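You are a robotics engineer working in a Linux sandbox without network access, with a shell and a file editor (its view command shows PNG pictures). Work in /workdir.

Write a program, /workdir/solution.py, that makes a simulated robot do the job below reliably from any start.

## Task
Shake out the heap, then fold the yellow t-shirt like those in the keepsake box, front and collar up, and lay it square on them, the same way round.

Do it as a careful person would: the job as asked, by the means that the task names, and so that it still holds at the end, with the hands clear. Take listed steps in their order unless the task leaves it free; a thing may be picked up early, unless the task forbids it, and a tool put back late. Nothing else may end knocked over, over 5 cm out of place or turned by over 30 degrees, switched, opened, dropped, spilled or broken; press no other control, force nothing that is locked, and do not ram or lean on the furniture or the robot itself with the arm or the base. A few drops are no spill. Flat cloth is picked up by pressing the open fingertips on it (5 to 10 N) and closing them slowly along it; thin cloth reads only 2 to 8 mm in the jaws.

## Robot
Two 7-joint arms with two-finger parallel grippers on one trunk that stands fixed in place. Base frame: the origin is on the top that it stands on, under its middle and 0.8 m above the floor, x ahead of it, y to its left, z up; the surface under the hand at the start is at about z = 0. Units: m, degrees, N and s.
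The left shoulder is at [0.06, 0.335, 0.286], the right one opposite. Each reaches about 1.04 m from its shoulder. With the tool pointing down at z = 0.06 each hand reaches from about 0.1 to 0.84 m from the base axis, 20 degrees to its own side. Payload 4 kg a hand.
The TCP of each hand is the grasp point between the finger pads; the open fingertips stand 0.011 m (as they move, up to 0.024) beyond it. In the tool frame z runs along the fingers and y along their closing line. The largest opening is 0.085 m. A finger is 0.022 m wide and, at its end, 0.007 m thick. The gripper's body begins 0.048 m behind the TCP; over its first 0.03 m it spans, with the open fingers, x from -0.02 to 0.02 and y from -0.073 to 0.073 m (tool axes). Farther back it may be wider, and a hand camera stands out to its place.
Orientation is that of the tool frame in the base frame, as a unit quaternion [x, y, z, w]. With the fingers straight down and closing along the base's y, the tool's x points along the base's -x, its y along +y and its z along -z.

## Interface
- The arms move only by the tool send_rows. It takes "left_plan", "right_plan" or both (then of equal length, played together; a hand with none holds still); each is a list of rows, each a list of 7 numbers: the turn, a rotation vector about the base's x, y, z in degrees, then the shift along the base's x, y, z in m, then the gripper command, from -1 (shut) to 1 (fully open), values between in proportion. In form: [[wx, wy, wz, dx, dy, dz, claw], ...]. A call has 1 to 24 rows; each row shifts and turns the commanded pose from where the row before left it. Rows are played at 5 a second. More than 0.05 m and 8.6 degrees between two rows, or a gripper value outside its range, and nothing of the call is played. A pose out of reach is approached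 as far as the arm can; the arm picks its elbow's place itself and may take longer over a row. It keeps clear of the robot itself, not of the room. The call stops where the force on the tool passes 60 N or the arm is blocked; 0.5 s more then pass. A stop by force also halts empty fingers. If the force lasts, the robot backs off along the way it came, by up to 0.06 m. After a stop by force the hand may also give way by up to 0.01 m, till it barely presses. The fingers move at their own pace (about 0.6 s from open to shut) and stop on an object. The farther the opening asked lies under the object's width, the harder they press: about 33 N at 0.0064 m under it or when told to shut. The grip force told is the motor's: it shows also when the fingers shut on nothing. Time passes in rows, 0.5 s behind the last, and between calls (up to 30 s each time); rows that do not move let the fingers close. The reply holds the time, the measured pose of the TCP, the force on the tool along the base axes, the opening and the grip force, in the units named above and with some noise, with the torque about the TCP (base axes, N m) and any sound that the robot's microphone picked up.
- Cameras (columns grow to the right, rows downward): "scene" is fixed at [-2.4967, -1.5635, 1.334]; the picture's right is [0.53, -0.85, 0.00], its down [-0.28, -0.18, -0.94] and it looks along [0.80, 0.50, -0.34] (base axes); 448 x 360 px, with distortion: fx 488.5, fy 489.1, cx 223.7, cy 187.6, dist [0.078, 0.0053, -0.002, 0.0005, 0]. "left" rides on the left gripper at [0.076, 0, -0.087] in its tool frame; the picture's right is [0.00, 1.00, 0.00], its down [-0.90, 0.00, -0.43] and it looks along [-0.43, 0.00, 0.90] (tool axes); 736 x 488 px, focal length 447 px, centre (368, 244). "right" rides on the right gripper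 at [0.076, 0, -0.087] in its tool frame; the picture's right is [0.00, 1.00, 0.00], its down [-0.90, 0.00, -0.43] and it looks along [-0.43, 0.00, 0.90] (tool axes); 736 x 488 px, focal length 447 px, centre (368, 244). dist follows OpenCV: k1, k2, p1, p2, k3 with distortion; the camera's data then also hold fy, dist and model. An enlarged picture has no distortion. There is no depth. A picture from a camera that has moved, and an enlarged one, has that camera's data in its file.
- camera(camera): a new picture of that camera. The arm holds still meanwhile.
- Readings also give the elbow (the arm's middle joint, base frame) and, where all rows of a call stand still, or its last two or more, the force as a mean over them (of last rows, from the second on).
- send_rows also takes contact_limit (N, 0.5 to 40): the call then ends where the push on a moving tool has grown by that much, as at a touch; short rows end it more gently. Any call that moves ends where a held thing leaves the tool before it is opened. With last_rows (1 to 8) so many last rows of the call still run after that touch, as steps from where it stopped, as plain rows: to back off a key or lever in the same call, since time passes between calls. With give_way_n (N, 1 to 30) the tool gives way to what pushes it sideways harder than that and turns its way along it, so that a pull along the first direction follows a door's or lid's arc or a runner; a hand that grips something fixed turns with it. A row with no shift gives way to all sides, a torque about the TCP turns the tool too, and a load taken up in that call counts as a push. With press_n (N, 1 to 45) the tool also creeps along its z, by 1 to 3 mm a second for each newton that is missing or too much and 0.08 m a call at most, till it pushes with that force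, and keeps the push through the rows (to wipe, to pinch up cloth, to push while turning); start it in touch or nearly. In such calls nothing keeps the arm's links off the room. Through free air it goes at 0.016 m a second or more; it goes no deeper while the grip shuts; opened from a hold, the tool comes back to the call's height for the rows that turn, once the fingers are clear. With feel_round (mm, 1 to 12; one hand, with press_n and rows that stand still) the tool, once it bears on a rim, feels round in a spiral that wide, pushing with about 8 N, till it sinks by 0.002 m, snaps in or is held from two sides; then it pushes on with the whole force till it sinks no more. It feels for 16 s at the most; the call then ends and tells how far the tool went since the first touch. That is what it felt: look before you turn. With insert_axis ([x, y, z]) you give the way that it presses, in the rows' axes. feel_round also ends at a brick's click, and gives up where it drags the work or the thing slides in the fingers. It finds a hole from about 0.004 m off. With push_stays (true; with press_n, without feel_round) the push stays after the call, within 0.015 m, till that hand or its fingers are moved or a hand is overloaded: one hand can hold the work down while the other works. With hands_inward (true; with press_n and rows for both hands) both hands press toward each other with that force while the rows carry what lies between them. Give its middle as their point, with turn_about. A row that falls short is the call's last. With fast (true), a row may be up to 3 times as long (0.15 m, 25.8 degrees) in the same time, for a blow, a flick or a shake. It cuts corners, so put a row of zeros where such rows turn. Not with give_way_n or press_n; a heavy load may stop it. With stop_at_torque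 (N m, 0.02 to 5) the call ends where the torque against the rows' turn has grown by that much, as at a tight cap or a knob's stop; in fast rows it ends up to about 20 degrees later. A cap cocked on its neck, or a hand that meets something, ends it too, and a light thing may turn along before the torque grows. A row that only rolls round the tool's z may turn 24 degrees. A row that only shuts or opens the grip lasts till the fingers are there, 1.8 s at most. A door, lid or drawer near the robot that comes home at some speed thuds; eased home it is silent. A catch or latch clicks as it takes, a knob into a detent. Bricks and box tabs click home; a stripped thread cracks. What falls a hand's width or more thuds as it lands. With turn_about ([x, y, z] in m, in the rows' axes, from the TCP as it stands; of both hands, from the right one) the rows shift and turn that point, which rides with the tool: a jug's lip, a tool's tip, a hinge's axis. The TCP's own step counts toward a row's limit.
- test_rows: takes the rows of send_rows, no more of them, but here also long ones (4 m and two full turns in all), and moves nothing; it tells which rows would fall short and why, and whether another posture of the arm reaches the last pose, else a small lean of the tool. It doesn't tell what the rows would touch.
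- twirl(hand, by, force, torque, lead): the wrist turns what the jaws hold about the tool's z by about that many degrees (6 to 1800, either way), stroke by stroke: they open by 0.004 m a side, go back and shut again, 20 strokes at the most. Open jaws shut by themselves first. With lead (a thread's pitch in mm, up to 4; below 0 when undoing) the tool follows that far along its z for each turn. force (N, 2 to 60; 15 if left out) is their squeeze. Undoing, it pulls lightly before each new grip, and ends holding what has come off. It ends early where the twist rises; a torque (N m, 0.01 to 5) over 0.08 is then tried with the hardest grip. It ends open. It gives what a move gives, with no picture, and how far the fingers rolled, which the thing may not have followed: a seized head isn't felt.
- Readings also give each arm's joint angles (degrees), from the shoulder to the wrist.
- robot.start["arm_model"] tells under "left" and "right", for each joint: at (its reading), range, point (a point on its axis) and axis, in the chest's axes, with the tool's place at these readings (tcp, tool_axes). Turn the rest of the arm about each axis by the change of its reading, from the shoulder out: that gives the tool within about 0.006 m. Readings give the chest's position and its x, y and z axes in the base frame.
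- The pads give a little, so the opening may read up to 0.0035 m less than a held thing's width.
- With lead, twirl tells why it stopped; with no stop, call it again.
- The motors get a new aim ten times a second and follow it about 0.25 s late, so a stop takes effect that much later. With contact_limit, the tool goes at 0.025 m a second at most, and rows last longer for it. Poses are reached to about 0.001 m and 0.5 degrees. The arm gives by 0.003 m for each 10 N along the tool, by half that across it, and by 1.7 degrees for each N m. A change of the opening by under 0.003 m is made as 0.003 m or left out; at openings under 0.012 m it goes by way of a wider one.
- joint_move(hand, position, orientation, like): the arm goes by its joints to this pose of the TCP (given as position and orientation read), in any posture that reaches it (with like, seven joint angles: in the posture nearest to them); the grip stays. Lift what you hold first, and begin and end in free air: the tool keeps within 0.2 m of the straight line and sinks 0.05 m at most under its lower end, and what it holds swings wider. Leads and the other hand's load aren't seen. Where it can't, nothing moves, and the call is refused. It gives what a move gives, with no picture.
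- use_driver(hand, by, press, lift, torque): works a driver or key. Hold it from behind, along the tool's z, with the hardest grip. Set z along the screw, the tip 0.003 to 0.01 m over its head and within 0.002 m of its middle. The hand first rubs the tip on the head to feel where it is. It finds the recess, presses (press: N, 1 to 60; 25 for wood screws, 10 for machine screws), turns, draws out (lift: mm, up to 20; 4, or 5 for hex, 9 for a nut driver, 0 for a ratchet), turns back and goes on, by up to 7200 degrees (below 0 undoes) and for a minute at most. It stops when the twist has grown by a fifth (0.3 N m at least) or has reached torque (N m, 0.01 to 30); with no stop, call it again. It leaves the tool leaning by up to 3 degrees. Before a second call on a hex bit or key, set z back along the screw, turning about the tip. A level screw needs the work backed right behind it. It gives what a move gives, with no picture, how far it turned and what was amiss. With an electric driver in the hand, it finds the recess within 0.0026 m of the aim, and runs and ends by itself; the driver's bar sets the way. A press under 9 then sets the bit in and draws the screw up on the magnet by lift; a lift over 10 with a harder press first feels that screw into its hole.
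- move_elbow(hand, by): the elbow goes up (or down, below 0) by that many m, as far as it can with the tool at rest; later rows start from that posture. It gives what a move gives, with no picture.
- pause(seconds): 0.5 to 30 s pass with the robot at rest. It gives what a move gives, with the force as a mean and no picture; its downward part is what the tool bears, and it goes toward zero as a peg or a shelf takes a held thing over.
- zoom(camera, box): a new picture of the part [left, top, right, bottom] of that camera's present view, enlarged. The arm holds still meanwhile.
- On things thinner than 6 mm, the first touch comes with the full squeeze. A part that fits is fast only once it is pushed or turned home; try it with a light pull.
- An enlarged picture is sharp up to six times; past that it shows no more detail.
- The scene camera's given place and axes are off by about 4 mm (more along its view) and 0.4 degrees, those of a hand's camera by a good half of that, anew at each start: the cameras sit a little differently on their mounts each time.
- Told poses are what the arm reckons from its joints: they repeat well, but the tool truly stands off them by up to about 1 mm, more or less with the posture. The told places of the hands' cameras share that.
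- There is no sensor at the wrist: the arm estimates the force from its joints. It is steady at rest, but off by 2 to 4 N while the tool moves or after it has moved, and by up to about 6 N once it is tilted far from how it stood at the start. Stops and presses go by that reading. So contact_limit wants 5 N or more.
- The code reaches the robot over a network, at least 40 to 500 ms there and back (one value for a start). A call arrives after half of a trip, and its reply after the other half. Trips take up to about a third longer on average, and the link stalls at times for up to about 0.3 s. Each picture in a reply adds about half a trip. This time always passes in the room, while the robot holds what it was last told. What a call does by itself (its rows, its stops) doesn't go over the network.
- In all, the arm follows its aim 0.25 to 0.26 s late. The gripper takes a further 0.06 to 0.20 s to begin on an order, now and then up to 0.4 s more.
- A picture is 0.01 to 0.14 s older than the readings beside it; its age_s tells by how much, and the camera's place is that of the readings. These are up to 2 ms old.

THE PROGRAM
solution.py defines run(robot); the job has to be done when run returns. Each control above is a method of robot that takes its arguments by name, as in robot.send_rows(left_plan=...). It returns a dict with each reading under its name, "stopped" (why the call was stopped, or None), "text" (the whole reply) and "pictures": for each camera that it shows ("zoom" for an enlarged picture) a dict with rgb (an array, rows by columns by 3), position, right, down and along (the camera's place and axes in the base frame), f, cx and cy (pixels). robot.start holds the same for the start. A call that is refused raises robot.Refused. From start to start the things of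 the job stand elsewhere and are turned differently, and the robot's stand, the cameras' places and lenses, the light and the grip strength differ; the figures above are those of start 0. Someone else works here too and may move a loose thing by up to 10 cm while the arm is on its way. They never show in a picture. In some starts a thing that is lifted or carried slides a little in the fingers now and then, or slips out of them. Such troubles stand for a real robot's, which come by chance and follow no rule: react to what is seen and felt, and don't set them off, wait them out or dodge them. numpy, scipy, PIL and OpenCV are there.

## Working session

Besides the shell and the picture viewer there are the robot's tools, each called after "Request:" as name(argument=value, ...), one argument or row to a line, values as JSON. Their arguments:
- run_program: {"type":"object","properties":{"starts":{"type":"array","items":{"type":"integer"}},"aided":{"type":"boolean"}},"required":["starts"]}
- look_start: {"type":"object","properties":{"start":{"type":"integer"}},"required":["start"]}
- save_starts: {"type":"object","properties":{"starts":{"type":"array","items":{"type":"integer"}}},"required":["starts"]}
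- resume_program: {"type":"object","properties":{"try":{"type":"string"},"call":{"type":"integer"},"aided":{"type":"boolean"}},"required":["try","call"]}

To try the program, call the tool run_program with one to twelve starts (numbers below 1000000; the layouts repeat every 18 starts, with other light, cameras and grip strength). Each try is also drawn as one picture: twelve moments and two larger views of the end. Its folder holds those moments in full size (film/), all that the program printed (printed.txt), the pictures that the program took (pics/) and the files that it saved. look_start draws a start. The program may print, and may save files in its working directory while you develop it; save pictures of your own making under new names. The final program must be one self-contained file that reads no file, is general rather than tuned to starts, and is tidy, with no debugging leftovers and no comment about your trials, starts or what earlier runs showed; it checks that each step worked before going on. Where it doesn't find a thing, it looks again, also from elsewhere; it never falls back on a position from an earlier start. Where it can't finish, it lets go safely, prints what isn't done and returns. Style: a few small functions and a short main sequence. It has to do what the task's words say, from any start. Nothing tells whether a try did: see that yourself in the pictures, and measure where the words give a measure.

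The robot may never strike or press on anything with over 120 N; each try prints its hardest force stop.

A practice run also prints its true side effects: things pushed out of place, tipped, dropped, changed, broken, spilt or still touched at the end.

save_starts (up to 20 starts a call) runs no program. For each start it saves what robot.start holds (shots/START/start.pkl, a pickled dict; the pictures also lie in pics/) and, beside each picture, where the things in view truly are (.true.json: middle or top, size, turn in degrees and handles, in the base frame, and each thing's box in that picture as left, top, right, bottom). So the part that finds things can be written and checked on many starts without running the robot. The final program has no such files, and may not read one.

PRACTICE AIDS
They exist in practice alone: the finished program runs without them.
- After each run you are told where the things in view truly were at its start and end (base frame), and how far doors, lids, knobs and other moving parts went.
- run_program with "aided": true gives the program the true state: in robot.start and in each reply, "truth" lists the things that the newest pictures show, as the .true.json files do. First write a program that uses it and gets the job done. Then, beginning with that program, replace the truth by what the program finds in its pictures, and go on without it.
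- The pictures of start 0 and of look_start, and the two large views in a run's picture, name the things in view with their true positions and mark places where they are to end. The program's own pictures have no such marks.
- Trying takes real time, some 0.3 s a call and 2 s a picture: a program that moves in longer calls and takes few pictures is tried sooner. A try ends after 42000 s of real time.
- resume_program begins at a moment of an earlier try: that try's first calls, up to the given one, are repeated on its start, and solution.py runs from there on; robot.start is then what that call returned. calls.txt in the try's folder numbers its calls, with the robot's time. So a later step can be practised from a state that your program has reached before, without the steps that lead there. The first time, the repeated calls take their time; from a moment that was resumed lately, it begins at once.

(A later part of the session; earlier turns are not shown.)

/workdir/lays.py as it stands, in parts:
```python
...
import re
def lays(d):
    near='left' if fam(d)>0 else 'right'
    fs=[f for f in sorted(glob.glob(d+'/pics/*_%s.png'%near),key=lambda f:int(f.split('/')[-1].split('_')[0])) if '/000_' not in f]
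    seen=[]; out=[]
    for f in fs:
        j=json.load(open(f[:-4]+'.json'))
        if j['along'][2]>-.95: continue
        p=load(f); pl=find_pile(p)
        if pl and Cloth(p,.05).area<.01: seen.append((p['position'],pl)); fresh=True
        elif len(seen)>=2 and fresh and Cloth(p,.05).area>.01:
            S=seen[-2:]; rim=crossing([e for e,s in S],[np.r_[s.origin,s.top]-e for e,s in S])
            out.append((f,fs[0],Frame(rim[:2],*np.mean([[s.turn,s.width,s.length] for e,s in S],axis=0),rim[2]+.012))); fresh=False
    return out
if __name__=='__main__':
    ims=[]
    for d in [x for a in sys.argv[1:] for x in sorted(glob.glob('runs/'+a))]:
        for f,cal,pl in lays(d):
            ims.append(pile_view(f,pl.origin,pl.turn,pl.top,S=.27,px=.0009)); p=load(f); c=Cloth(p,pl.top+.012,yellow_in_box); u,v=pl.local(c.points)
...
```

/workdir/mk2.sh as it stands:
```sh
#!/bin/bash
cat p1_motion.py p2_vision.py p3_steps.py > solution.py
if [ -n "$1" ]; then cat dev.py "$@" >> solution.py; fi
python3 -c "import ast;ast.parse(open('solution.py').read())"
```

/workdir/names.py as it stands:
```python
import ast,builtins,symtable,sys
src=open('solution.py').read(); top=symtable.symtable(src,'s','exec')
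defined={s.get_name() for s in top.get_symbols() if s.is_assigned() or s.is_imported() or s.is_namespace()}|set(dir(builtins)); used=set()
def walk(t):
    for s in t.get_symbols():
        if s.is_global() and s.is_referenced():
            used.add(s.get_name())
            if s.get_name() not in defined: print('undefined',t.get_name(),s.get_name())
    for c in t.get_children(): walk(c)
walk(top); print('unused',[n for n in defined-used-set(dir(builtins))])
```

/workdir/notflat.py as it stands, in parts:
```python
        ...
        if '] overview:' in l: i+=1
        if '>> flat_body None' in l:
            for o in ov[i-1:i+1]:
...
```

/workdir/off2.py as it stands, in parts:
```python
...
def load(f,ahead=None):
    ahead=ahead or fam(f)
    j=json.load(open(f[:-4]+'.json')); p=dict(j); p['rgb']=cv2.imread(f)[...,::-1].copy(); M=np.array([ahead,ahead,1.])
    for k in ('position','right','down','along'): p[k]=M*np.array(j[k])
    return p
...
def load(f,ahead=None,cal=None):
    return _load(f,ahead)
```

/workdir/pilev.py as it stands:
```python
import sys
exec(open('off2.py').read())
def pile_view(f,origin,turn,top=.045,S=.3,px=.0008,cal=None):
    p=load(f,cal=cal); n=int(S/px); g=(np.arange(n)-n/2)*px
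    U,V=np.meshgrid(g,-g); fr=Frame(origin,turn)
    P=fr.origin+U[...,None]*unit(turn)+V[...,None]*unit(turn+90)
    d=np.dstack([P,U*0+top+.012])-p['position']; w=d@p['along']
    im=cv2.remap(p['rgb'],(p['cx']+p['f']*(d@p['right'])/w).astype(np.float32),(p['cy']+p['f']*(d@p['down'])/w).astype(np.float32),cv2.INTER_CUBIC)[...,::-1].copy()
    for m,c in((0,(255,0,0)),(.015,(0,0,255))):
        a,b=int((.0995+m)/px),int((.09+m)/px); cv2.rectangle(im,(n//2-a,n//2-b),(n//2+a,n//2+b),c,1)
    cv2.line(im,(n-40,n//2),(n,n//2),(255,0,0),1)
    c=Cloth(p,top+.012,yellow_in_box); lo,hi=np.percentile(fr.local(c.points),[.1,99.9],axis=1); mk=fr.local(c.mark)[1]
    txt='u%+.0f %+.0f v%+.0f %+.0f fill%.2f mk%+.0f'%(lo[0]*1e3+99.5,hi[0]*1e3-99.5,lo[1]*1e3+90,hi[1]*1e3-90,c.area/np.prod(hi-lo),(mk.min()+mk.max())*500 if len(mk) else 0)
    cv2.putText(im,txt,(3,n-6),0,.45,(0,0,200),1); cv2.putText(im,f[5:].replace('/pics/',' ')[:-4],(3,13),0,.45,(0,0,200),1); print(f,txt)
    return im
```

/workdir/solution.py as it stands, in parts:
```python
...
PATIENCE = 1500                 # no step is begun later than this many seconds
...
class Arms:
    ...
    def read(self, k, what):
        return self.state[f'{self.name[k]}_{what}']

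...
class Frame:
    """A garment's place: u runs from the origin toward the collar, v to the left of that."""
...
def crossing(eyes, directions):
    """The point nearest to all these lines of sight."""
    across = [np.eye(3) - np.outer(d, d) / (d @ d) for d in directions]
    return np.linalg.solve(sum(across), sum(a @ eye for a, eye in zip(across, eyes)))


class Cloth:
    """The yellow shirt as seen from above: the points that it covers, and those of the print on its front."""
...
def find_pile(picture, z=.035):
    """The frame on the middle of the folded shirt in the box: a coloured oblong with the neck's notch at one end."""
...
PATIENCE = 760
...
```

```bash
cd /workdir && python3 - <<'EOF'
s=open('lays.py').read()
a=s.index('def lays(d)'); b=s.index("if __name__")
s=s[:a]+'''def lays(d):
    near='left' if fam(d)>0 else 'right'
    fs=[f for f in sorted(glob.glob(d+'/pics/*_%s.png'%near),key=lambda f:int(f.split('/')[-1].split('_')[0])) if '/000_' not in f]
    seen=[]; out=[]; fresh=False
    for f in fs:
        j=json.load(open(f[:-4]+'.json'))
        if j['along'][2]>-.95 or j['position'][2]>.48: continue
        p=load(f); pl=find_pile(p)
        if pl and Cloth(p,.05).area<.01: seen.append((p['position'],pl)); fresh=True
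        elif fresh and Cloth(p,.05).area>.01:
            if int(d[5:8])<37:
                S=seen[-2:]; rim=crossing([e for e,s in S],[np.r_[s.origin,s.top]-e for e,s in S])
                pl=Frame(rim[:2],*np.mean([[s.turn,s.width,s.length] for e,s in S],axis=0),rim[2]+.012)
            else: pl=seen[-1][1]; pl.top=.044
            out.append((f,fs[0],pl)); fresh=False
    return out
'''+s[b:]
open('lays.py','w').write(s)
EOF
printf 'PATIENCE = 900\n_trace("side_fold", lambda r: r and (r[0].length, r[1]))\n' > d4.py
./mk2.sh && python3 names.py; ./mk2.sh d4.py && tail -4 solution.py && grep -n "def touch\|yellow_in_box\|turned" solution.py
```

```text
unused ['run']
    _jaws(s, hands, gap, *a, **k); print('>> jaws', gap, [(h, s.read(h, 'finger_gap'), s.read(h, 'contact_force')[2]) for h in hands], s.state['stopped'])
Arms.jaws = _j
PATIENCE = 900
_trace("side_fold", lambda r: r and (r[0].length, r[1]))
3:All places are in the work frame: the base frame, turned half round if need be, so that the box is on
251:def yellow_in_box(picture):
486:    plain = cv2.distanceTransform(yellow_in_box(picture).astype(np.uint8), cv2.DIST_L2, 3) * size > .011
498:    cloth = Cloth(picture, pile.top + .012, yellow_in_box)
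571:def touch(arms, spot):
608:        cloth = max(cloth, Cloth(arms.look(NEAR), .05, yellow_in_box), key=lambda c: c.area)
841:        turned = cloth.front_up and abs(cloth.mark[:, 1].mean() - cloth.points[:, 1].mean()) > .04
842:        if turned or arms.state['t'] > PATIENCE:
```

Request:
run_program(
  starts=[288,289,290,291,292,293,294,295,296,297,298,299],
)

```text
start 288: the program ran to its end; ended at 278 s after 108 calls; force stops 0; side effects: none; picture: runs/037_start288/film.png
truly, at the start (base frame, m): small yellow t-shirt middle [0.089, 0.173, 0.023], its own corners (two of the hem, then the upper outer ends) [[0.163, 0.227, 0.002], [0.075, 0.253, 0.015], [0.003, 0.232, 0.011], [0.161, 0.094, 0.001]], the middle of its top edge [-0.023, 0.161, 0.015], 24% lying open; rubber stamp middle [0.42, 0.51, 0.039], turned 90.0 degrees; label printer print key middle [0.484, 0.597, 0.029], slid to -0.0 (shut 0.0, open 0.003); loan card middle [0.28, 0.5, 0.001], turned -180.0 degrees; hole punch lever middle [0.688, 0.42, 0.114], turned to -0.0 degrees (shut 0.0, open 48.0); label printer delete key middle [0.538, 0.597, 0.029], slid to -0.0 (shut 0.0, open 0.003); label printer r key middle [0.511, 0.628, 0.029], slid to -0.0 (shut 0.0, open 0.003); label printer z key middle [0.484, 0.65, 0.029], slid to -0.0 (shut 0.0, open 0.003); label printer i key middle [0.538, 0.628, 0.029], slid to -0.0 (shut 0.0, open 0.003); label printer q key middle [0.511, 0.65, 0.029], slid to -0.0 (shut 0.0, open 0.003); ink pad middle [0.32, 0.63, 0.008], turned -90.0 degrees; label printer y key middle [0.484, 0.673, 0.029], slid to -0.0 (shut 0.0, open 0.003); label printer h key middle [0.538, 0.65, 0.029], slid to -0.0 (shut 0.0, open 0.003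); label printer p key middle [0.511, 0.673, 0.029], slid to -0.0 (shut 0.0, open 0.003); tape lid middle [0.605, 0.634, 0.053], turned to -0.0 degrees (shut 0.0, open 105.0); label printer x key middle [0.484, 0.695, 0.029], slid to -0.0 (shut 0.0, open 0.003)
truly, at the end (base frame, m): small yellow t-shirt middle [0.069, 0.519, 0.058], its own corners (two of the hem, then the upper outer ends) [[0.141, 0.532, 0.046], [0.12, 0.458, 0.054], [0.091, 0.538, 0.057], [0.076, 0.512, 0.046]], the middle of its top edge [0.163, 0.522, 0.055], 29% lying open; folded blue t-shirt middle [0.078, 0.517, 0.034], turned -91.0 degrees; folded pink t-shirt middle [0.071, 0.51, 0.014], turned -93.0 degrees; keepsake box middle [0.074, 0.511, 0.012], turned -91.0 degrees; embossing press lever middle [0.676, 0.16, 0.118], turned to -0.0 degrees (shut 0.0, open 48.0); embossing press middle [0.648, 0.16, 0.036], turned -90.0 degrees; loan card middle [0.28, 0.5, 0.001], turned -180.0 degrees; lease middle [0.05, 0.83, 0.0], its own corners [[0.155, 0.979, 0.0], [-0.055, 0.979, 0.0], [-0.055, 0.682, 0.0], [0.155, 0.682, 0.0]], 100% lying open; booklet stapler lever middle [0.67, -0.08, 0.102], turned to -0.0 degrees (shut 0.0, open 48.0)
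truly, parts that move: label printer print key slides from 0 (shut) to 3 (open) mm: -0 at the start, -0 to -0 on the way, -0 at the end; hole punch lever turns from 0 (shut) to 48 (open) degrees: -0 at the start, -0 to -0 on the way, -0 at the end; label printer delete key slides from 0 (shut) to 3 (open) mm: -0 at the start, -0 to -0 on the way, -0 at the end; label printer r key slides from 0 (shut) to 3 (open) mm: -0 at the start, -0 to -0 on the way, -0 at the end; label printer z key slides from 0 (shut) to 3 (open) mm: -0 at the start, -0 to -0 on the way, -0 at the end; label printer i key slides from 0 (shut) to 3 (open) mm: -0 at the start, -0 to -0 on the way, -0 at the end; label printer q key slides from 0 (shut) to 3 (open) mm: -0 at the start, -0 to -0 on the way, -0 at the end; label printer y key slides from 0 (shut) to 3 (open) mm: -0 at the start, -0 to -0 on the way, -0 at the end

start 289: the program ran to its end; ended at 368 s after 143 calls; force stops 0; side effects: none; picture: runs/037_start289/film.png
truly, at the start (base frame, m): small yellow t-shirt middle [0.011, -0.164, 0.023], its own corners (two of the hem, then the upper outer ends) [[-0.065, -0.214, 0.002], [0.021, -0.244, 0.015], [0.094, -0.226, 0.011], [-0.058, -0.082, 0.001]], the middle of its top edge [0.123, -0.157, 0.015], 24% lying open
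truly, at the end (base frame, m): small yellow t-shirt middle [0.03, -0.526, 0.06], its own corners (two of the hem, then the upper outer ends) [[-0.043, -0.524, 0.046], [-0.029, -0.49, 0.05], [0.0, -0.553, 0.069], [0.003, -0.518, 0.046]], the middle of its top edge [-0.067, -0.54, 0.046], 26% lying open; folded blue t-shirt middle [0.02, -0.526, 0.034], turned 91.0 degrees; folded pink t-shirt middle [0.025, -0.519, 0.014], turned 88.0 degrees; keepsake box middle [0.022, -0.52, 0.012], turned 90.0 degrees; embossing press lever middle [-0.576, -0.16, 0.118], turned to -0.0 degrees (shut 0.0, open 48.0); lease middle [0.05, -0.83, 0.0], its own corners [[-0.055, -0.978, 0.0], [0.155, -0.979, 0.0], [0.155, -0.682, 0.0], [-0.055, -0.681, 0.0]], 100% lying open; embossing press middle [-0.548, -0.16, 0.036], turned 90.0 degrees; loan card middle [-0.18, -0.5, 0.001], turned 0.0 degrees
truly, parts that move: embossing press lever turns from 0 (shut) to 48 (open) degrees: -0 at the start, -0 to -0 on the way, -0 at the end; hole punch lever turns from 0 (shut) to 48 (open) degrees: -0 at the start, -0 to -0 on the way, -0 at the end; booklet stapler lever turns from 0 (shut) to 48 (open) degrees: -0 at the start, -0 to -0 on the way, -0 at the end; label printer print key slides from 0 (shut) to 3 (open) mm: -0 at the start, -0 to -0 on the way, -0 at the end; label printer delete key slides from 0 (shut) to 3 (open) mm: -0 at the start, -0 to -0 on the way, -0 at the end; label printer r key slides from 0 (shut) to 3 (open) mm: -0 at the start, -0 to -0 on the way, -0 at the end; label printer z key slides from 0 (shut) to 3 (open) mm: -0 at the start, -0 to -0 on the way, -0 at the end; label printer q key slides from 0 (shut) to 3 (open) mm: -0 at the start, -0 to -0 on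 the way, -0 at the end

start 290: the program ran to its end; ended at 817 s after 301 calls; force stops 0; side effects: none; picture: runs/037_start290/film.png
truly, at the start (base frame, m): small yellow t-shirt middle [-0.03, -0.184, 0.023], its own corners (two of the hem, then the upper outer ends) [[-0.116, -0.215, 0.002], [-0.039, -0.264, 0.015], [0.036, -0.264, 0.011], [-0.078, -0.088, 0.001]], the middle of its top edge [0.08, -0.204, 0.015], 24% lying open
truly, at the end (base frame, m): small yellow t-shirt middle [0.024, -0.527, 0.058], its own corners (two of the hem, then the upper outer ends) [[-0.049, -0.537, 0.046], [-0.057, -0.502, 0.051], [0.015, -0.57, 0.055], [-0.005, -0.507, 0.046]], the middle of its top edge [-0.076, -0.512, 0.047], 28% lying open; folded blue t-shirt middle [0.013, -0.524, 0.034], turned 86.0 degrees; folded pink t-shirt middle [0.021, -0.517, 0.014], turned 84.0 degrees; keepsake box middle [0.022, -0.52, 0.012], turned 90.0 degrees; embossing press lever middle [-0.576, -0.16, 0.118], turned to -0.0 degrees (shut 0.0, open 48.0); loan card middle [-0.18, -0.5, 0.001], turned 0.0 degrees; embossing press middle [-0.548, -0.16, 0.036], turned 90.0 degrees; lease middle [0.05, -0.83, 0.0], its own corners [[-0.055, -0.978, 0.0], [0.155, -0.979, 0.0], [0.155, -0.682, 0.0], [-0.055, -0.681, 0.0]], 100% lying open
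truly, parts that move: embossing press lever turns from 0 (shut) to 48 (open) degrees: -0 at the start, -0 to -0 on the way, -0 at the end; hole punch lever turns from 0 (shut) to 48 (open) degrees: -0 at the start, -0 to -0 on the way, -0 at the end; booklet stapler lever turns from 0 (shut) to 48 (open) degrees: -0 at the start, -0 to -0 on the way, -0 at the end; eyelet press lever turns from 0 (shut) to 48 (open) degrees: -0 at the start, -0 to -0 on the way, -0 at the end; label printer print key slides from 0 (shut) to 3 (open) mm: -0 at the start, -0 to -0 on the way, -0 at the end; label printer delete key slides from 0 (shut) to 3 (open) mm: -0 at the start, -0 to -0 on the way, -0 at the end; label printer r key slides from 0 (shut) to 3 (open) mm: -0 at the start, -0 to -0 on the way, -0 at the end; label printer z key slides from 0 (shut) to 3 (open) mm: -0 at the start, -0 to -0 on the way, -0 at the end

start 291: the program ran to its end; ended at 627 s after 245 calls; force stops 0; side effects: none; picture: runs/037_start291/film.png
truly, at the start (base frame, m): small yellow t-shirt middle [-0.009, -0.164, 0.023], its own corners (two of the hem, then the upper outer ends) [[-0.083, -0.218, 0.002], [0.005, -0.244, 0.015], [0.077, -0.223, 0.011], [-0.081, -0.085, 0.001]], the middle of its top edge [0.103, -0.153, 0.015], 24% lying open
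truly, at the end (base frame, m): small yellow t-shirt middle [0.028, -0.519, 0.062], its own corners (two of the hem, then the upper outer ends) [[-0.063, -0.527, 0.046], [-0.054, -0.5, 0.051], [0.026, -0.544, 0.077], [0.031, -0.543, 0.049]], the middle of its top edge [-0.065, -0.511, 0.059], 25% lying open; folded blue t-shirt middle [0.016, -0.525, 0.034], turned 87.0 degrees; folded pink t-shirt middle [0.024, -0.518, 0.014], turned 86.0 degrees; keepsake box middle [0.022, -0.52, 0.012], turned 90.0 degrees; embossing press lever middle [-0.576, -0.16, 0.118], turned to -0.0 degrees (shut 0.0, open 48.0); loan card middle [-0.18, -0.5, 0.001], turned 0.0 degrees; embossing press middle [-0.548, -0.16, 0.036], turned 90.0 degrees; lease middle [0.05, -0.83, 0.0], its own corners [[-0.055, -0.978, 0.0], [0.155, -0.979, 0.0], [0.155, -0.682, 0.0], [-0.055, -0.681, 0.0]], 100% lying open; ink pad middle [-0.22, -0.63, 0.008], turned 90.0 degrees
truly, parts that move: embossing press lever turns from 0 (shut) to 48 (open) degrees: -0 at the start, -0 to -0 on the way, -0 at the end; hole punch lever turns from 0 (shut) to 48 (open) degrees: -0 at the start, -0 to -0 on the way, -0 at the end; booklet stapler lever turns from 0 (shut) to 48 (open) degrees: -0 at the start, -0 to -0 on the way, -0 at the end; eyelet press lever turns from 0 (shut) to 48 (open) degrees: -0 at the start, -0 to -0 on the way, -0 at the end; sharpener crank turns from 0 (shut) to 360 (open) degrees: 0 at the start, 0 to 0 on the way, 0 at the end; label printer print key slides from 0 (shut) to 3 (open) mm: -0 at the start, -0 to -0 on the way, -0 at the end; label printer delete key slides from 0 (shut) to 3 (open) mm: -0 at the start, -0 to -0 on the way, -0 at the end; label printer h key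 slides from 0 (shut) to 3 (open) mm: -0 at the start, -0 to -0 on the way, -0 at the end

start 292: the program ran to its end; ended at 258 s after 108 calls; force stops 0; side effects: none; picture: runs/037_start292/film.png
truly, at the start (base frame, m): small yellow t-shirt middle [0.129, 0.103, 0.023], its own corners (two of the hem, then the upper outer ends) [[0.215, 0.131, 0.002], [0.139, 0.183, 0.015], [0.065, 0.185, 0.011], [0.173, 0.005, 0.001]], the middle of its top edge [0.018, 0.126, 0.015], 24% lying open; label printer print key middle [0.484, 0.597, 0.029], slid to -0.0 (shut 0.0, open 0.003); label printer z key middle [0.484, 0.65, 0.029], slid to -0.0 (shut 0.0, open 0.003); label printer y key middle [0.484, 0.673, 0.029], slid to -0.0 (shut 0.0, open 0.003); label printer r key middle [0.511, 0.628, 0.029], slid to -0.0 (shut 0.0, open 0.003); label printer x key middle [0.484, 0.695, 0.029], slid to -0.0 (shut 0.0, open 0.003); label printer q key middle [0.511, 0.65, 0.029], slid to -0.0 (shut 0.0, open 0.003); rubber stamp middle [0.42, 0.51, 0.039], turned 90.0 degrees; label printer p key middle [0.511, 0.673, 0.029], slid to -0.0 (shut 0.0, open 0.003); label printer w key middle [0.484, 0.718, 0.029], slid to -0.0 (shut 0.0, open 0.003); label printer o key middle [0.511, 0.695, 0.029], slid to -0.0 (shut 0.0, open 0.003); label printer i key middle [0.538, 0.628, 0.029], slid to -0.0 (shut 0.0, open 0.003); label printer delete key middle [0.538, 0.597, 0.029], slid to -0.0 (shut 0.0, open 0.003); label printer h key middle [0.538, 0.65, 0.029], slid to -0.0 (shut 0.0, open 0.003); label printer g key middle [0.538, 0.673, 0.029], slid to -0.0 (shut 0.0, open 0.003); label printer v key middle [0.484, 0.74, 0.029], slid to -0.0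 (shut 0.0, open 0.003)
truly, at the end (base frame, m): small yellow t-shirt middle [0.07, 0.525, 0.058], its own corners (two of the hem, then the upper outer ends) [[0.144, 0.533, 0.046], [0.145, 0.518, 0.05], [0.096, 0.572, 0.062], [0.075, 0.509, 0.049]], the middle of its top edge [0.167, 0.524, 0.047], 27% lying open; folded blue t-shirt middle [0.083, 0.524, 0.034], turned -91.0 degrees; folded pink t-shirt middle [0.076, 0.517, 0.014], turned -93.0 degrees; keepsake box middle [0.078, 0.52, 0.012], turned -90.0 degrees; embossing press lever middle [0.676, 0.16, 0.118], turned to -0.0 degrees (shut 0.0, open 48.0); embossing press middle [0.648, 0.16, 0.036], turned -90.0 degrees; loan card middle [0.28, 0.5, 0.001], turned -180.0 degrees; lease middle [0.05, 0.83, 0.0], its own corners [[0.155, 0.979, 0.0], [-0.055, 0.979, 0.0], [-0.055, 0.682, 0.0], [0.155, 0.682, 0.0]], 100% lying open; booklet stapler lever middle [0.67, -0.08, 0.102], turned to -0.0 degrees (shut 0.0, open 48.0)
truly, parts that move: label printer print key slides from 0 (shut) to 3 (open) mm: -0 at the start, -0 to -0 on the way, -0 at the end; label printer z key slides from 0 (shut) to 3 (open) mm: -0 at the start, -0 to -0 on the way, -0 at the end; label printer y key slides from 0 (shut) to 3 (open) mm: -0 at the start, -0 to -0 on the way, -0 at the end; label printer r key slides from 0 (shut) to 3 (open) mm: -0 at the start, -0 to -0 on the way, -0 at the end; label printer x key slides from 0 (shut) to 3 (open) mm: -0 at the start, -0 to -0 on the way, -0 at the end; label printer q key slides from 0 (shut) to 3 (open) mm: -0 at the start, -0 to -0 on the way, -0 at the end; label printer p key slides from 0 (shut) to 3 (open) mm: -0 at the start, -0 to -0 on the way, -0 at the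 end; label printer w key slides from 0 (shut) to 3 (open) mm: -0 at the start, -0 to -0 on the way, -0 at the end

start 293: the program ran to its end; ended at 330 s after 136 calls; force stops 0; side effects: none; picture: runs/037_start293/film.png
truly, at the start (base frame, m): small yellow t-shirt middle [0.103, 0.176, 0.023], its own corners (two of the hem, then the upper outer ends) [[0.186, 0.213, 0.002], [0.105, 0.256, 0.015], [0.03, 0.251, 0.011], [0.157, 0.083, 0.001]], the middle of its top edge [-0.009, 0.187, 0.015], 24% lying open; rubber stamp middle [0.42, 0.51, 0.039], turned 90.0 degrees; loan card middle [0.28, 0.5, 0.001], turned -180.0 degrees; label printer print key middle [0.484, 0.597, 0.029], slid to -0.0 (shut 0.0, open 0.003); ink pad middle [0.32, 0.63, 0.008], turned -90.0 degrees; label printer z key middle [0.484, 0.651, 0.029], slid to -0.0 (shut 0.0, open 0.003); embossing press lever middle [0.676, 0.16, 0.118], turned to -0.0 degrees (shut 0.0, open 48.0); label printer r key middle [0.511, 0.628, 0.029], slid to -0.0 (shut 0.0, open 0.003); label printer y key middle [0.484, 0.673, 0.029], slid to -0.0 (shut 0.0, open 0.003); label printer delete key middle [0.538, 0.597, 0.029], slid to -0.0 (shut 0.0, open 0.003); label printer q key middle [0.511, 0.651, 0.029], slid to -0.0 (shut 0.0, open 0.003); label printer i key middle [0.538, 0.628, 0.029], slid to -0.0 (shut 0.0, open 0.003); label printer x key middle [0.484, 0.696, 0.029], slid to -0.0 (shut 0.0, open 0.003); label printer p key middle [0.511, 0.673, 0.029], slid to -0.0 (shut 0.0, open 0.003); booklet stapler lever middle [0.67, -0.08, 0.102], turned to -0.0 degrees (shut 0.0, open 48.0); label printer h key middle [0.538, 0.651, 0.029], slid to -0.0 (shut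 0.0, open 0.003)
truly, at the end (base frame, m): small yellow t-shirt middle [0.068, 0.53, 0.062], its own corners (two of the hem, then the upper outer ends) [[0.142, 0.532, 0.046], [0.124, 0.48, 0.051], [0.098, 0.555, 0.072], [0.069, 0.529, 0.052]], the middle of its top edge [0.157, 0.542, 0.058], 25% lying open; folded blue t-shirt middle [0.08, 0.525, 0.034], turned -90.0 degrees; folded pink t-shirt middle [0.075, 0.518, 0.014], turned -92.0 degrees; keepsake box middle [0.078, 0.52, 0.012], turned -90.0 degrees; embossing press lever middle [0.676, 0.16, 0.118], turned to -0.0 degrees (shut 0.0, open 48.0); embossing press middle [0.647, 0.16, 0.036], turned -90.0 degrees; lease middle [0.05, 0.83, 0.0], its own corners [[0.155, 0.979, 0.0], [-0.055, 0.978, 0.0], [-0.055, 0.681, 0.0], [0.155, 0.682, 0.0]], 100% lying open; loan card middle [0.28, 0.5, 0.001], turned -180.0 degrees; booklet stapler lever middle [0.67, -0.08, 0.102], turned to -0.0 degrees (shut 0.0, open 48.0)
truly, parts that move: label printer print key slides from 0 (shut) to 3 (open) mm: -0 at the start, -0 to -0 on the way, -0 at the end; label printer z key slides from 0 (shut) to 3 (open) mm: -0 at the start, -0 to -0 on the way, -0 at the end; embossing press lever turns from 0 (shut) to 48 (open) degrees: -0 at the start, -0 to -0 on the way, -0 at the end; label printer r key slides from 0 (shut) to 3 (open) mm: -0 at the start, -0 to -0 on the way, -0 at the end; label printer y key slides from 0 (shut) to 3 (open) mm: -0 at the start, -0 to -0 on the way, -0 at the end; label printer delete key slides from 0 (shut) to 3 (open) mm: -0 at the start, -0 to -0 on the way, -0 at the end; label printer q key slides from 0 (shut) to 3 (open) mm: -0 at the start, -0 to -0 on the way, -0 at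 the end; label printer i key slides from 0 (shut) to 3 (open) mm: -0 at the start, -0 to -0 on the way, -0 at the end

start 294: the program ran to its end; ended at 254 s after 109 calls; force stops 0; side effects: none; picture: runs/037_start294/film.png
truly, at the start (base frame, m): small yellow t-shirt middle [0.072, 0.167, 0.023], its own corners (two of the hem, then the upper outer ends) [[0.163, 0.173, 0.002], [0.103, 0.242, 0.015], [0.031, 0.263, 0.011], [0.092, 0.062, 0.001]], the middle of its top edge [-0.029, 0.217, 0.015], 24% lying open; rubber stamp middle [0.42, 0.51, 0.039], turned 90.0 degrees; label printer print key middle [0.484, 0.597, 0.029], slid to -0.0 (shut 0.0, open 0.003); label printer delete key middle [0.538, 0.597, 0.029], slid to -0.0 (shut 0.0, open 0.003); label printer r key middle [0.511, 0.628, 0.029], slid to -0.0 (shut 0.0, open 0.003); label printer z key middle [0.484, 0.651, 0.029], slid to -0.0 (shut 0.0, open 0.003); label printer i key middle [0.538, 0.628, 0.029], slid to -0.0 (shut 0.0, open 0.003); label printer q key middle [0.511, 0.651, 0.029], slid to -0.0 (shut 0.0, open 0.003); label printer y key middle [0.484, 0.673, 0.029], slid to -0.0 (shut 0.0, open 0.003); label printer h key middle [0.538, 0.651, 0.029], slid to -0.0 (shut 0.0, open 0.003); hole punch lever middle [0.688, 0.42, 0.114], turned to -0.0 degrees (shut 0.0, open 48.0); tape lid middle [0.605, 0.634, 0.053], turned to -0.0 degrees (shut 0.0, open 105.0); label printer p key middle [0.511, 0.673, 0.029], slid to -0.0 (shut 0.0, open 0.003); label printer x key middle [0.484, 0.696, 0.029], slid to -0.0 (shut 0.0, open 0.003); label printer g key middle [0.538, 0.673, 0.029], slid to -0.0 (shut 0.0, open 0.003); label printer o key middle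 [0.511, 0.696, 0.029], slid to -0.0 (shut 0.0, open 0.003)
truly, at the end (base frame, m): small yellow t-shirt middle [0.063, 0.522, 0.061], its own corners (two of the hem, then the upper outer ends) [[0.139, 0.531, 0.046], [0.126, 0.479, 0.05], [0.101, 0.546, 0.062], [0.054, 0.537, 0.054]], the middle of its top edge [0.159, 0.537, 0.048], 27% lying open; folded blue t-shirt middle [0.074, 0.517, 0.034], turned -89.0 degrees; folded pink t-shirt middle [0.069, 0.51, 0.014], turned -92.0 degrees; keepsake box middle [0.071, 0.512, 0.012], turned -89.0 degrees; embossing press lever middle [0.676, 0.16, 0.118], turned to -0.0 degrees (shut 0.0, open 48.0); embossing press middle [0.647, 0.16, 0.036], turned -90.0 degrees; loan card middle [0.28, 0.5, 0.001], turned -180.0 degrees; lease middle [0.05, 0.83, 0.0], its own corners [[0.155, 0.979, 0.0], [-0.055, 0.978, 0.0], [-0.055, 0.681, 0.0], [0.155, 0.682, 0.0]], 100% lying open; booklet stapler lever middle [0.67, -0.08, 0.102], turned to -0.0 degrees (shut 0.0, open 48.0)
truly, parts that move: label printer print key slides from 0 (shut) to 3 (open) mm: -0 at the start, -0 to -0 on the way, -0 at the end; label printer delete key slides from 0 (shut) to 3 (open) mm: -0 at the start, -0 to -0 on the way, -0 at the end; label printer r key slides from 0 (shut) to 3 (open) mm: -0 at the start, -0 to -0 on the way, -0 at the end; label printer z key slides from 0 (shut) to 3 (open) mm: -0 at the start, -0 to -0 on the way, -0 at the end; label printer i key slides from 0 (shut) to 3 (open) mm: -0 at the start, -0 to -0 on the way, -0 at the end; label printer q key slides from 0 (shut) to 3 (open) mm: -0 at the start, -0 to -0 on the way, -0 at the end; label printer y key slides from 0 (shut) to 3 (open) mm: -0 at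 the start, -0 to -0 on the way, -0 at the end; label printer h key slides from 0 (shut) to 3 (open) mm: -0 at the start, -0 to -0 on the way, -0 at the end

start 295: the program ran to its end; ended at 293 s after 115 calls; force stops 0; side effects: none; picture: runs/037_start295/film.png
truly, at the start (base frame, m): small yellow t-shirt middle [-0.018, -0.174, 0.023], its own corners (two of the hem, then the upper outer ends) [[-0.108, -0.187, 0.002], [-0.042, -0.251, 0.015], [0.031, -0.266, 0.011], [-0.046, -0.07, 0.001]], the middle of its top edge [0.087, -0.215, 0.015], 24% lying open
truly, at the end (base frame, m): small yellow t-shirt middle [0.029, -0.526, 0.061], its own corners (two of the hem, then the upper outer ends) [[-0.051, -0.535, 0.046], [-0.04, -0.498, 0.048], [0.003, -0.533, 0.073], [0.014, -0.521, 0.046]], the middle of its top edge [-0.063, -0.535, 0.057], 26% lying open; folded blue t-shirt middle [0.02, -0.525, 0.034], turned 91.0 degrees; folded pink t-shirt middle [0.025, -0.518, 0.014], turned 88.0 degrees; keepsake box middle [0.022, -0.52, 0.012], turned 90.0 degrees; embossing press lever middle [-0.576, -0.16, 0.118], turned to -0.0 degrees (shut 0.0, open 48.0); lease middle [0.05, -0.83, 0.0], its own corners [[-0.055, -0.978, 0.0], [0.155, -0.979, 0.0], [0.155, -0.682, 0.0], [-0.055, -0.681, 0.0]], 100% lying open; embossing press middle [-0.548, -0.16, 0.036], turned 90.0 degrees; loan card middle [-0.18, -0.5, 0.001], turned 0.0 degrees
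truly, parts that move: embossing press lever turns from 0 (shut) to 48 (open) degrees: -0 at the start, -0 to -0 on the way, -0 at the end; hole punch lever turns from 0 (shut) to 48 (open) degrees: -0 at the start, -0 to -0 on the way, -0 at the end; booklet stapler lever turns from 0 (shut) to 48 (open) degrees: -0 at the start, -0 to -0 on the way, -0 at the end; eyelet press lever turns from 0 (shut) to 48 (open) degrees: -0 at the start, -0 to -0 on the way, -0 at the end; shavings drawer slides from 0 (shut) to 52 (open) mm: 0 at the start, 0 to 0 on the way, 0 at the end; label printer print key slides from 0 (shut) to 3 (open) mm: -0 at the start, -0 to -0 on the way, -0 at the end; label printer delete key slides from 0 (shut) to 3 (open) mm: -0 at the start, -0 to -0 on the way, -0 at the end; label printer r key slides from 0 (shut) to 3 (open) mm: -0 at the start, -0 to -0 on the way, -0 at the end

start 296: the program ran to its end; ended at 575 s after 239 calls; force stops 0; side effects: none; picture: runs/037_start296/film.png
truly, at the start (base frame, m): small yellow t-shirt middle [0.123, 0.156, 0.023], its own corners (two of the hem, then the upper outer ends) [[0.211, 0.179, 0.002], [0.138, 0.235, 0.015], [0.063, 0.241, 0.011], [0.163, 0.056, 0.001]], the middle of its top edge [0.014, 0.184, 0.015], 24% lying open; rubber stamp middle [0.42, 0.51, 0.039], turned 90.0 degrees; label printer print key middle [0.484, 0.597, 0.029], slid to -0.0 (shut 0.0, open 0.003); loan card middle [0.28, 0.5, 0.001], turned -180.0 degrees; embossing press lever middle [0.676, 0.16, 0.118], turned to -0.0 degrees (shut 0.0, open 48.0); label printer z key middle [0.484, 0.65, 0.029], slid to -0.0 (shut 0.0, open 0.003); ink pad middle [0.32, 0.63, 0.008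], turned -90.0 degrees; label printer r key middle [0.511, 0.628, 0.029], slid to -0.0 (shut 0.0, open 0.003); label printer delete key middle [0.538, 0.597, 0.029], slid to -0.0 (shut 0.0, open 0.003); label printer y key middle [0.484, 0.673, 0.029], slid to -0.0 (shut 0.0, open 0.003); label printer q key middle [0.511, 0.65, 0.029], slid to -0.0 (shut 0.0, open 0.003); label printer i key middle [0.538, 0.628, 0.029], slid to -0.0 (shut 0.0, open 0.003); booklet stapler lever middle [0.67, -0.08, 0.102], turned to -0.0 degrees (shut 0.0, open 48.0); label printer p key middle [0.511, 0.673, 0.029], slid to -0.0 (shut 0.0, open 0.003); label printer x key middle [0.484, 0.695, 0.029], slid to -0.0 (shut 0.0, open 0.003); label printer h key middle [0.538, 0.65, 0.029], slid to -0.0 (shut 0.0, open 0.003)
truly, at the end (base frame, m): small yellow t-shirt middle [0.08, 0.52, 0.061], its own corners (two of the hem, then the upper outer ends) [[0.161, 0.522, 0.046], [0.141, 0.484, 0.06], [0.081, 0.552, 0.065], [0.087, 0.526, 0.046]], the middle of its top edge [0.177, 0.508, 0.051], 26% lying open; folded blue t-shirt middle [0.087, 0.522, 0.034], turned -95.0 degrees; folded pink t-shirt middle [0.077, 0.516, 0.014], turned -95.0 degrees; keepsake box middle [0.078, 0.52, 0.012], turned -90.0 degrees; embossing press lever middle [0.676, 0.16, 0.118], turned to -0.0 degrees (shut 0.0, open 48.0); embossing press middle [0.648, 0.16, 0.036], turned -90.0 degrees; loan card middle [0.28, 0.5, 0.001], turned -180.0 degrees; lease middle [0.05, 0.83, 0.0], its own corners [[0.155, 0.979, 0.0], [-0.055, 0.979, 0.0], [-0.055, 0.682, 0.0], [0.155, 0.682, 0.0]], 100% lying open; booklet stapler lever middle [0.67, -0.08, 0.102], turned to -0.0 degrees (shut 0.0, open 48.0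); ink pad middle [0.32, 0.63, 0.008], turned -90.0 degrees
truly, parts that move: label printer print key slides from 0 (shut) to 3 (open) mm: -0 at the start, -0 to -0 on the way, -0 at the end; embossing press lever turns from 0 (shut) to 48 (open) degrees: -0 at the start, -0 to -0 on the way, -0 at the end; label printer z key slides from 0 (shut) to 3 (open) mm: -0 at the start, -0 to -0 on the way, -0 at the end; label printer r key slides from 0 (shut) to 3 (open) mm: -0 at the start, -0 to -0 on the way, -0 at the end; label printer delete key slides from 0 (shut) to 3 (open) mm: -0 at the start, -0 to -0 on the way, -0 at the end; label printer y key slides from 0 (shut) to 3 (open) mm: -0 at the start, -0 to -0 on the way, -0 at the end; label printer q key slides from 0 (shut) to 3 (open) mm: -0 at the start, -0 to -0 on the way, -0 at the end; label printer i key slides from 0 (shut) to 3 (open) mm: -0 at the start, -0 to -0 on the way, -0 at the end

start 297: the program ran to its end; ended at 750 s after 297 calls; force stops 0; side effects: none; picture: runs/037_start297/film.png
truly, at the start (base frame, m): small yellow t-shirt middle [0.08, 0.144, 0.023], its own corners (two of the hem, then the upper outer ends) [[0.162, 0.182, 0.002], [0.08, 0.224, 0.015], [0.006, 0.217, 0.011], [0.136, 0.052, 0.001]], the middle of its top edge [-0.033, 0.153, 0.015], 24% lying open; embossing press lever middle [0.626, 0.16, 0.118], turned to -0.0 degrees (shut 0.0, open 48.0); label printer print key middle [0.434, 0.597, 0.029], slid to -0.0 (shut 0.0, open 0.003); booklet stapler lever middle [0.62, -0.08, 0.102], turned to -0.0 degrees (shut 0.0, open 48.0); label printer z key middle [0.434, 0.65, 0.029], slid to -0.0 (shut 0.0, open 0.003); label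 printer r key middle [0.461, 0.628, 0.029], slid to -0.0 (shut 0.0, open 0.003); label printer q key middle [0.461, 0.65, 0.029], slid to -0.0 (shut 0.0, open 0.003); label printer y key middle [0.434, 0.673, 0.029], slid to -0.0 (shut 0.0, open 0.003); label printer delete key middle [0.488, 0.597, 0.029], slid to -0.0 (shut 0.0, open 0.003); label printer i key middle [0.488, 0.628, 0.029], slid to -0.0 (shut 0.0, open 0.003); tape lid middle [0.555, 0.634, 0.053], turned to -0.0 degrees (shut 0.0, open 105.0); label printer p key middle [0.461, 0.673, 0.029], slid to -0.0 (shut 0.0, open 0.003); label printer h key middle [0.488, 0.65, 0.029], slid to -0.0 (shut 0.0, open 0.003); label printer x key middle [0.434, 0.695, 0.029], slid to -0.0 (shut 0.0, open 0.003); label printer g key middle [0.488, 0.673, 0.029], slid to -0.0 (shut 0.0, open 0.003); label printer o key middle [0.461, 0.695, 0.029], slid to -0.0 (shut 0.0, open 0.003)
truly, at the end (base frame, m): small yellow t-shirt middle [0.017, 0.531, 0.06], its own corners (two of the hem, then the upper outer ends) [[0.107, 0.535, 0.047], [0.081, 0.495, 0.06], [0.028, 0.557, 0.064], [0.03, 0.516, 0.046]], the middle of its top edge [0.111, 0.535, 0.056], 27% lying open; folded blue t-shirt middle [0.029, 0.526, 0.034], turned -89.0 degrees; folded pink t-shirt middle [0.025, 0.519, 0.014], turned -91.0 degrees; embossing press lever middle [0.626, 0.16, 0.118], turned to -0.0 degrees (shut 0.0, open 48.0); keepsake box middle [0.028, 0.52, 0.012], turned -90.0 degrees; embossing press middle [0.598, 0.16, 0.036], turned -90.0 degrees; booklet stapler lever middle [0.62, -0.08, 0.102], turned to -0.0 degrees (shut 0.0, open 48.0); lease middle [0.0, 0.83, 0.0], its own corners [[0.105, 0.979, 0.0], [-0.105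, 0.979, 0.0], [-0.105, 0.682, 0.0], [0.105, 0.682, 0.0]], 100% lying open; loan card middle [0.23, 0.5, 0.001], turned -180.0 degrees; booklet stapler middle [0.598, -0.08, 0.034], turned -90.0 degrees; rubber stamp middle [0.37, 0.51, 0.039], turned 90.0 degrees
truly, parts that move: embossing press lever turns from 0 (shut) to 48 (open) degrees: -0 at the start, -0 to -0 on the way, -0 at the end; label printer print key slides from 0 (shut) to 3 (open) mm: -0 at the start, -0 to -0 on the way, -0 at the end; booklet stapler lever turns from 0 (shut) to 48 (open) degrees: -0 at the start, -0 to -0 on the way, -0 at the end; label printer z key slides from 0 (shut) to 3 (open) mm: -0 at the start, -0 to -0 on the way, -0 at the end; label printer r key slides from 0 (shut) to 3 (open) mm: -0 at the start, -0 to -0 on the way, -0 at the end; label printer q key slides from 0 (shut) to 3 (open) mm: -0 at the start, -0 to -0 on the way, -0 at the end; label printer y key slides from 0 (shut) to 3 (open) mm: -0 at the start, -0 to -0 on the way, -0 at the end; label printer delete key slides from 0 (shut) to 3 (open) mm: -0 at the start, -0 to -0 on the way, -0 at the end

start 298: the program ran to its end; ended at 267 s after 108 calls; force stops 0; side effects: none; picture: runs/037_start298/film.png
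truly, at the start (base frame, m): small yellow t-shirt middle [0.077, 0.162, 0.023], its own corners (two of the hem, then the upper outer ends) [[0.16, 0.2, 0.002], [0.079, 0.243, 0.015], [0.005, 0.238, 0.011], [0.131, 0.07, 0.001]], the middle of its top edge [-0.035, 0.174, 0.015], 24% lying open; hole punch lever middle [0.638, 0.47, 0.114], turned to -0.0 degrees (shut 0.0, open 48.0); label printer delete key middle [0.488, 0.647, 0.029], slid to -0.0 (shut 0.0, open 0.003); tape lid middle [0.555, 0.684, 0.053], turned to -0.0 degrees (shut 0.0, open 105.0); label printer print key middle [0.434, 0.647, 0.029], slid to -0.0 (shut 0.0, open 0.003); label printer i key middle [0.488, 0.678, 0.029], slid to -0.0 (shut 0.0, open 0.003); label printer r key middle [0.461, 0.678, 0.029], slid to -0.0 (shut 0.0, open 0.003); rubber stamp middle [0.37, 0.56, 0.039], turned 90.0 degrees; label printer h key middle [0.488, 0.7, 0.029], slid to -0.0 (shut 0.0, open 0.003); label printer q key middle [0.461, 0.7, 0.029], slid to -0.0 (shut 0.0, open 0.003); label printer z key middle [0.434, 0.7, 0.029], slid to -0.0 (shut 0.0, open 0.003); label printer g key middle [0.488, 0.723, 0.029], slid to -0.0 (shut 0.0, open 0.003); label printer p key middle [0.461, 0.723, 0.029], slid to -0.0 (shut 0.0, open 0.003); label printer y key middle [0.434, 0.723, 0.029], slid to -0.0 (shut 0.0, open 0.003); hole punch middle [0.598, 0.47, 0.034], turned -90.0 degrees; label printer f key middle [0.488, 0.745, 0.029], slid to -0.0 (shut 0.0, open 0.003)
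truly, at the end (base frame, m): small yellow t-shirt middle [0.011, 0.575, 0.059], its own corners (two of the hem, then the upper outer ends) [[0.093, 0.581, 0.046], [0.09, 0.55, 0.051], [0.037, 0.614, 0.059], [0.006, 0.581, 0.047]], the middle of its top edge [0.109, 0.583, 0.05], 27% lying open; folded blue t-shirt middle [0.03, 0.575, 0.034], turned -90.0 degrees; folded pink t-shirt middle [0.025, 0.568, 0.014], turned -92.0 degrees; keepsake box middle [0.028, 0.57, 0.012], turned -90.0 degrees; embossing press lever middle [0.626, 0.21, 0.118], turned to -0.0 degrees (shut 0.0, open 48.0); booklet stapler lever middle [0.62, -0.03, 0.102], turned to -0.0 degrees (shut 0.0, open 48.0); embossing press middle [0.598, 0.21, 0.036], turned -90.0 degrees; booklet stapler middle [0.598, -0.03, 0.034], turned -90.0 degrees; lease middle [0.0, 0.88, 0.0], its own corners [[0.105, 1.029, 0.0], [-0.105, 1.029, 0.0], [-0.105, 0.732, 0.0], [0.105, 0.732, 0.0]], 100% lying open; loan card middle [0.23, 0.55, 0.001], turned -180.0 degrees
truly, parts that move: hole punch lever turns from 0 (shut) to 48 (open) degrees: -0 at the start, -0 to -0 on the way, -0 at the end; label printer delete key slides from 0 (shut) to 3 (open) mm: -0 at the start, -0 to -0 on the way, -0 at the end; tape lid turns from 0 (shut) to 105 (open) degrees: -0 at the start, -0 to -0 on the way, -0 at the end; label printer print key slides from 0 (shut) to 3 (open) mm: -0 at the start, -0 to -0 on the way, -0 at the end; label printer i key slides from 0 (shut) to 3 (open) mm: -0 at the start, -0 to -0 on the way, -0 at the end; label printer r key slides from 0 (shut) to 3 (open) mm: -0 at the start, -0 to -0 on the way, -0 at the end; label printer h key slides from 0 (shut) to 3 (open) mm: -0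 at the start, -0 to -0 on the way, -0 at the end; label printer q key slides from 0 (shut) to 3 (open) mm: -0 at the start, -0 to -0 on the way, -0 at the end

start 299: the program ran to its end; ended at 311 s after 115 calls; force stops 0; side effects: none; picture: runs/037_start299/film.png
truly, at the start (base frame, m): small yellow t-shirt middle [-0.037, -0.163, 0.023], its own corners (two of the hem, then the upper outer ends) [[-0.114, -0.21, 0.002], [-0.029, -0.243, 0.015], [0.044, -0.229, 0.011], [-0.102, -0.078, 0.001]], the middle of its top edge [0.076, -0.16, 0.015], 24% lying open
truly, at the end (base frame, m): small yellow t-shirt middle [0.031, -0.526, 0.057], its own corners (two of the hem, then the upper outer ends) [[-0.039, -0.532, 0.046], [-0.041, -0.492, 0.055], [0.02, -0.559, 0.055], [0.018, -0.531, 0.049]], the middle of its top edge [-0.067, -0.517, 0.048], 27% lying open; folded blue t-shirt middle [0.02, -0.525, 0.034], turned 91.0 degrees; folded pink t-shirt middle [0.025, -0.518, 0.014], turned 88.0 degrees; keepsake box middle [0.022, -0.52, 0.012], turned 90.0 degrees; embossing press lever middle [-0.576, -0.16, 0.118], turned to -0.0 degrees (shut 0.0, open 48.0); embossing press middle [-0.548, -0.16, 0.036], turned 90.0 degrees; lease middle [0.05, -0.83, 0.0], its own corners [[-0.055, -0.979, 0.0], [0.155, -0.979, 0.0], [0.155, -0.682, 0.0], [-0.055, -0.682, 0.0]], 100% lying open; loan card middle [-0.18, -0.5, 0.001], turned 0.0 degrees
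truly, parts that move: embossing press lever turns from 0 (shut) to 48 (open) degrees: -0 at the start, -0 to -0 on the way, -0 at the end; hole punch lever turns from 0 (shut) to 48 (open) degrees: -0 at the start, -0 to -0 on the way, -0 at the end; booklet stapler lever turns from 0 (shut) to 48 (open) degrees: -0 at the start, -0 to -0 on the way, -0 at the end; eyelet press lever turns from 0 (shut) to 48 (open) degrees: -0 at the start, -0 to -0 on the way, -0 at the end; sharpener crank turns from 0 (shut) to 360 (open) degrees: 0 at the start, 0 to 0 on the way, 0 at the end; label printer print key slides from 0 (shut) to 3 (open) mm: -0 at the start, -0 to -0 on the way, -0 at the end; tape lid turns from 0 (shut) to 105 (open) degrees: -0 at the start, -0 to -0 on the way, -0 at the end; label printer m key slides from 0 (shut) to 3 (open) mm: -0 at the start, -0 to -0 on the way, -0 at the end
```

```bash
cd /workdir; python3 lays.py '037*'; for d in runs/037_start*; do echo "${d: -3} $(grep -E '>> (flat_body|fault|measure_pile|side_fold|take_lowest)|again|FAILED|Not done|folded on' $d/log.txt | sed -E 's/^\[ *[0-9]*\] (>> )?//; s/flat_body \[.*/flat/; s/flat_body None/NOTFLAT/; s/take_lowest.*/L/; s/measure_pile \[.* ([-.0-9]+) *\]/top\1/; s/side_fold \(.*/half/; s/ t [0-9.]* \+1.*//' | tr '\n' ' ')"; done
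```

```text
runs/037_start288/pics/139_left.png u+4 +0 v-1 +6 fill0.92 mk+3
    +v [90, 92, 95, 96] -v [-81, -87, -91] rough 0.07 None
runs/037_start289/pics/179_right.png u-6 +2 v+8 -8 fill0.91 mk+10
    +v [69, 73, 80, 82] -v [-81, -81, -82] rough 0.06 None
runs/037_start290/pics/212_right.png u-12 +4 v+5 -5 fill0.89 mk-1
    +v [73, 77, 81, 85] -v [-80, -85, -85] rough 0.06 it is not the shape of the others
runs/037_start290/pics/352_right.png u+3 +7 v+5 +2 fill0.93 mk-3
    +v [84, 88, 92, 91] -v [-79, -82, -85] rough 0.06 None
runs/037_start291/pics/179_right.png u-16 -11 v-1 -14 fill0.91 mk+1
    +v [76, 75, 75, 73] -v [-81, -87, -91] rough 0.07 it is not square on the pile
runs/037_start291/pics/291_right.png u-2 -5 v+1 -7 fill0.91 mk-4
    +v [63, 71, 78, 84] -v [-87, -86, -88] rough 0.11 None
runs/037_start292/pics/139_left.png u-5 +1 v+4 -5 fill0.92 mk-12
    +v [83, 84, 85, 81] -v [-83, -84, -85] rough 0.06 None
runs/037_start293/pics/171_left.png u-8 -8 v+5 -2 fill0.88 mk+2
    +v [70, 79, 84, 88] -v [-78, -79, -85] rough 0.06 None
runs/037_start294/pics/139_left.png u-5 -3 v+4 +4 fill0.88 mk+1
    +v [75, 85, 93, 94] -v [-76, -82, -87] rough 0.09 None
runs/037_start295/pics/147_right.png u-3 -4 v+7 -4 fill0.89 mk+2
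    +v [67, 75, 85, 84] -v [-80, -81, -81] rough 0.07 None
runs/037_start296/pics/138_left.png u-2 +8 v-1 -27 fill0.92 mk-1
    +v [63, 63, 62, 58] -v [-84, -86, -91] rough 0.05 it is not square on the pile
runs/037_start296/pics/284_left.png u+7 +4 v+0 -6 fill0.92 mk-8
    +v [70, 81, 80, 86] -v [-83, -89, -88] rough 0.15 it is creased
runs/037_start297/pics/347_left.png u-3 -1 v+8 +6 fill0.92 mk-1
    +v [84, 93, 95, 94] -v [-81, -81, -80] rough 0.07 None
runs/037_start298/pics/140_left.png u-12 -10 v+6 -8 fill0.92 mk-3
    +v [74, 78, 80, 82] -v [-83, -83, -84] rough 0.07 None
runs/037_start299/pics/148_right.png u-3 -1 v+3 -4 fill0.95 mk-3
    +v [86, 86, 85, 84] -v [-85, -84, -87] rough 0.06 None
288 L L flat top0.045 half fault None The yellow t-shirt lies folded on the pile. 
289 L L NOTFLAT flat top0.045 half fault None The yellow t-shirt lies folded on the pile. 
290 L L NOTFLAT NOTFLAT flat top0.045 half fault it is not the shape of the others Doing it again, because it is not the shape of the others L L NOTFLAT flat top0.04 half fault None The yellow t-shirt lies folded on the pile. 
291 L L NOTFLAT flat top0.042 half fault it is not square on the pile Doing it again, because it is not square on the pile L L flat top0.045 half fault None The yellow t-shirt lies folded on the pile. 
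292 L L flat top0.04 half fault None The yellow t-shirt lies folded on the pile. 
293 L L NOTFLAT flat top0.044 half fault None The yellow t-shirt lies folded on the pile. 
294 L L flat top0.045 half fault None The yellow t-shirt lies folded on the pile. 
295 L L flat top0.045 half fault None The yellow t-shirt lies folded on the pile. 
296 L L flat top0.04 half fault it is not square on the pile Doing it again, because it is not square on the pile L L NOTFLAT flat top0.04 half fault it is creased Not done: the yellow t-shirt is not neatly folded on the pile, because it is creased. 
297 L L carry:619 FAILED the shirt slipped out of a hand Trying again, because the shirt slipped out of a hand L L L Trying again, because the hem did not come to lie open L L NOTFLAT NOTFLAT flat top0.045 half fault None The yellow t-shirt lies folded on the pile. 
298 L L flat top0.045 half fault None The yellow t-shirt lies folded on the pile. 
299 L L flat top0.046 half fault None The yellow t-shirt lies folded on the pile. 
```

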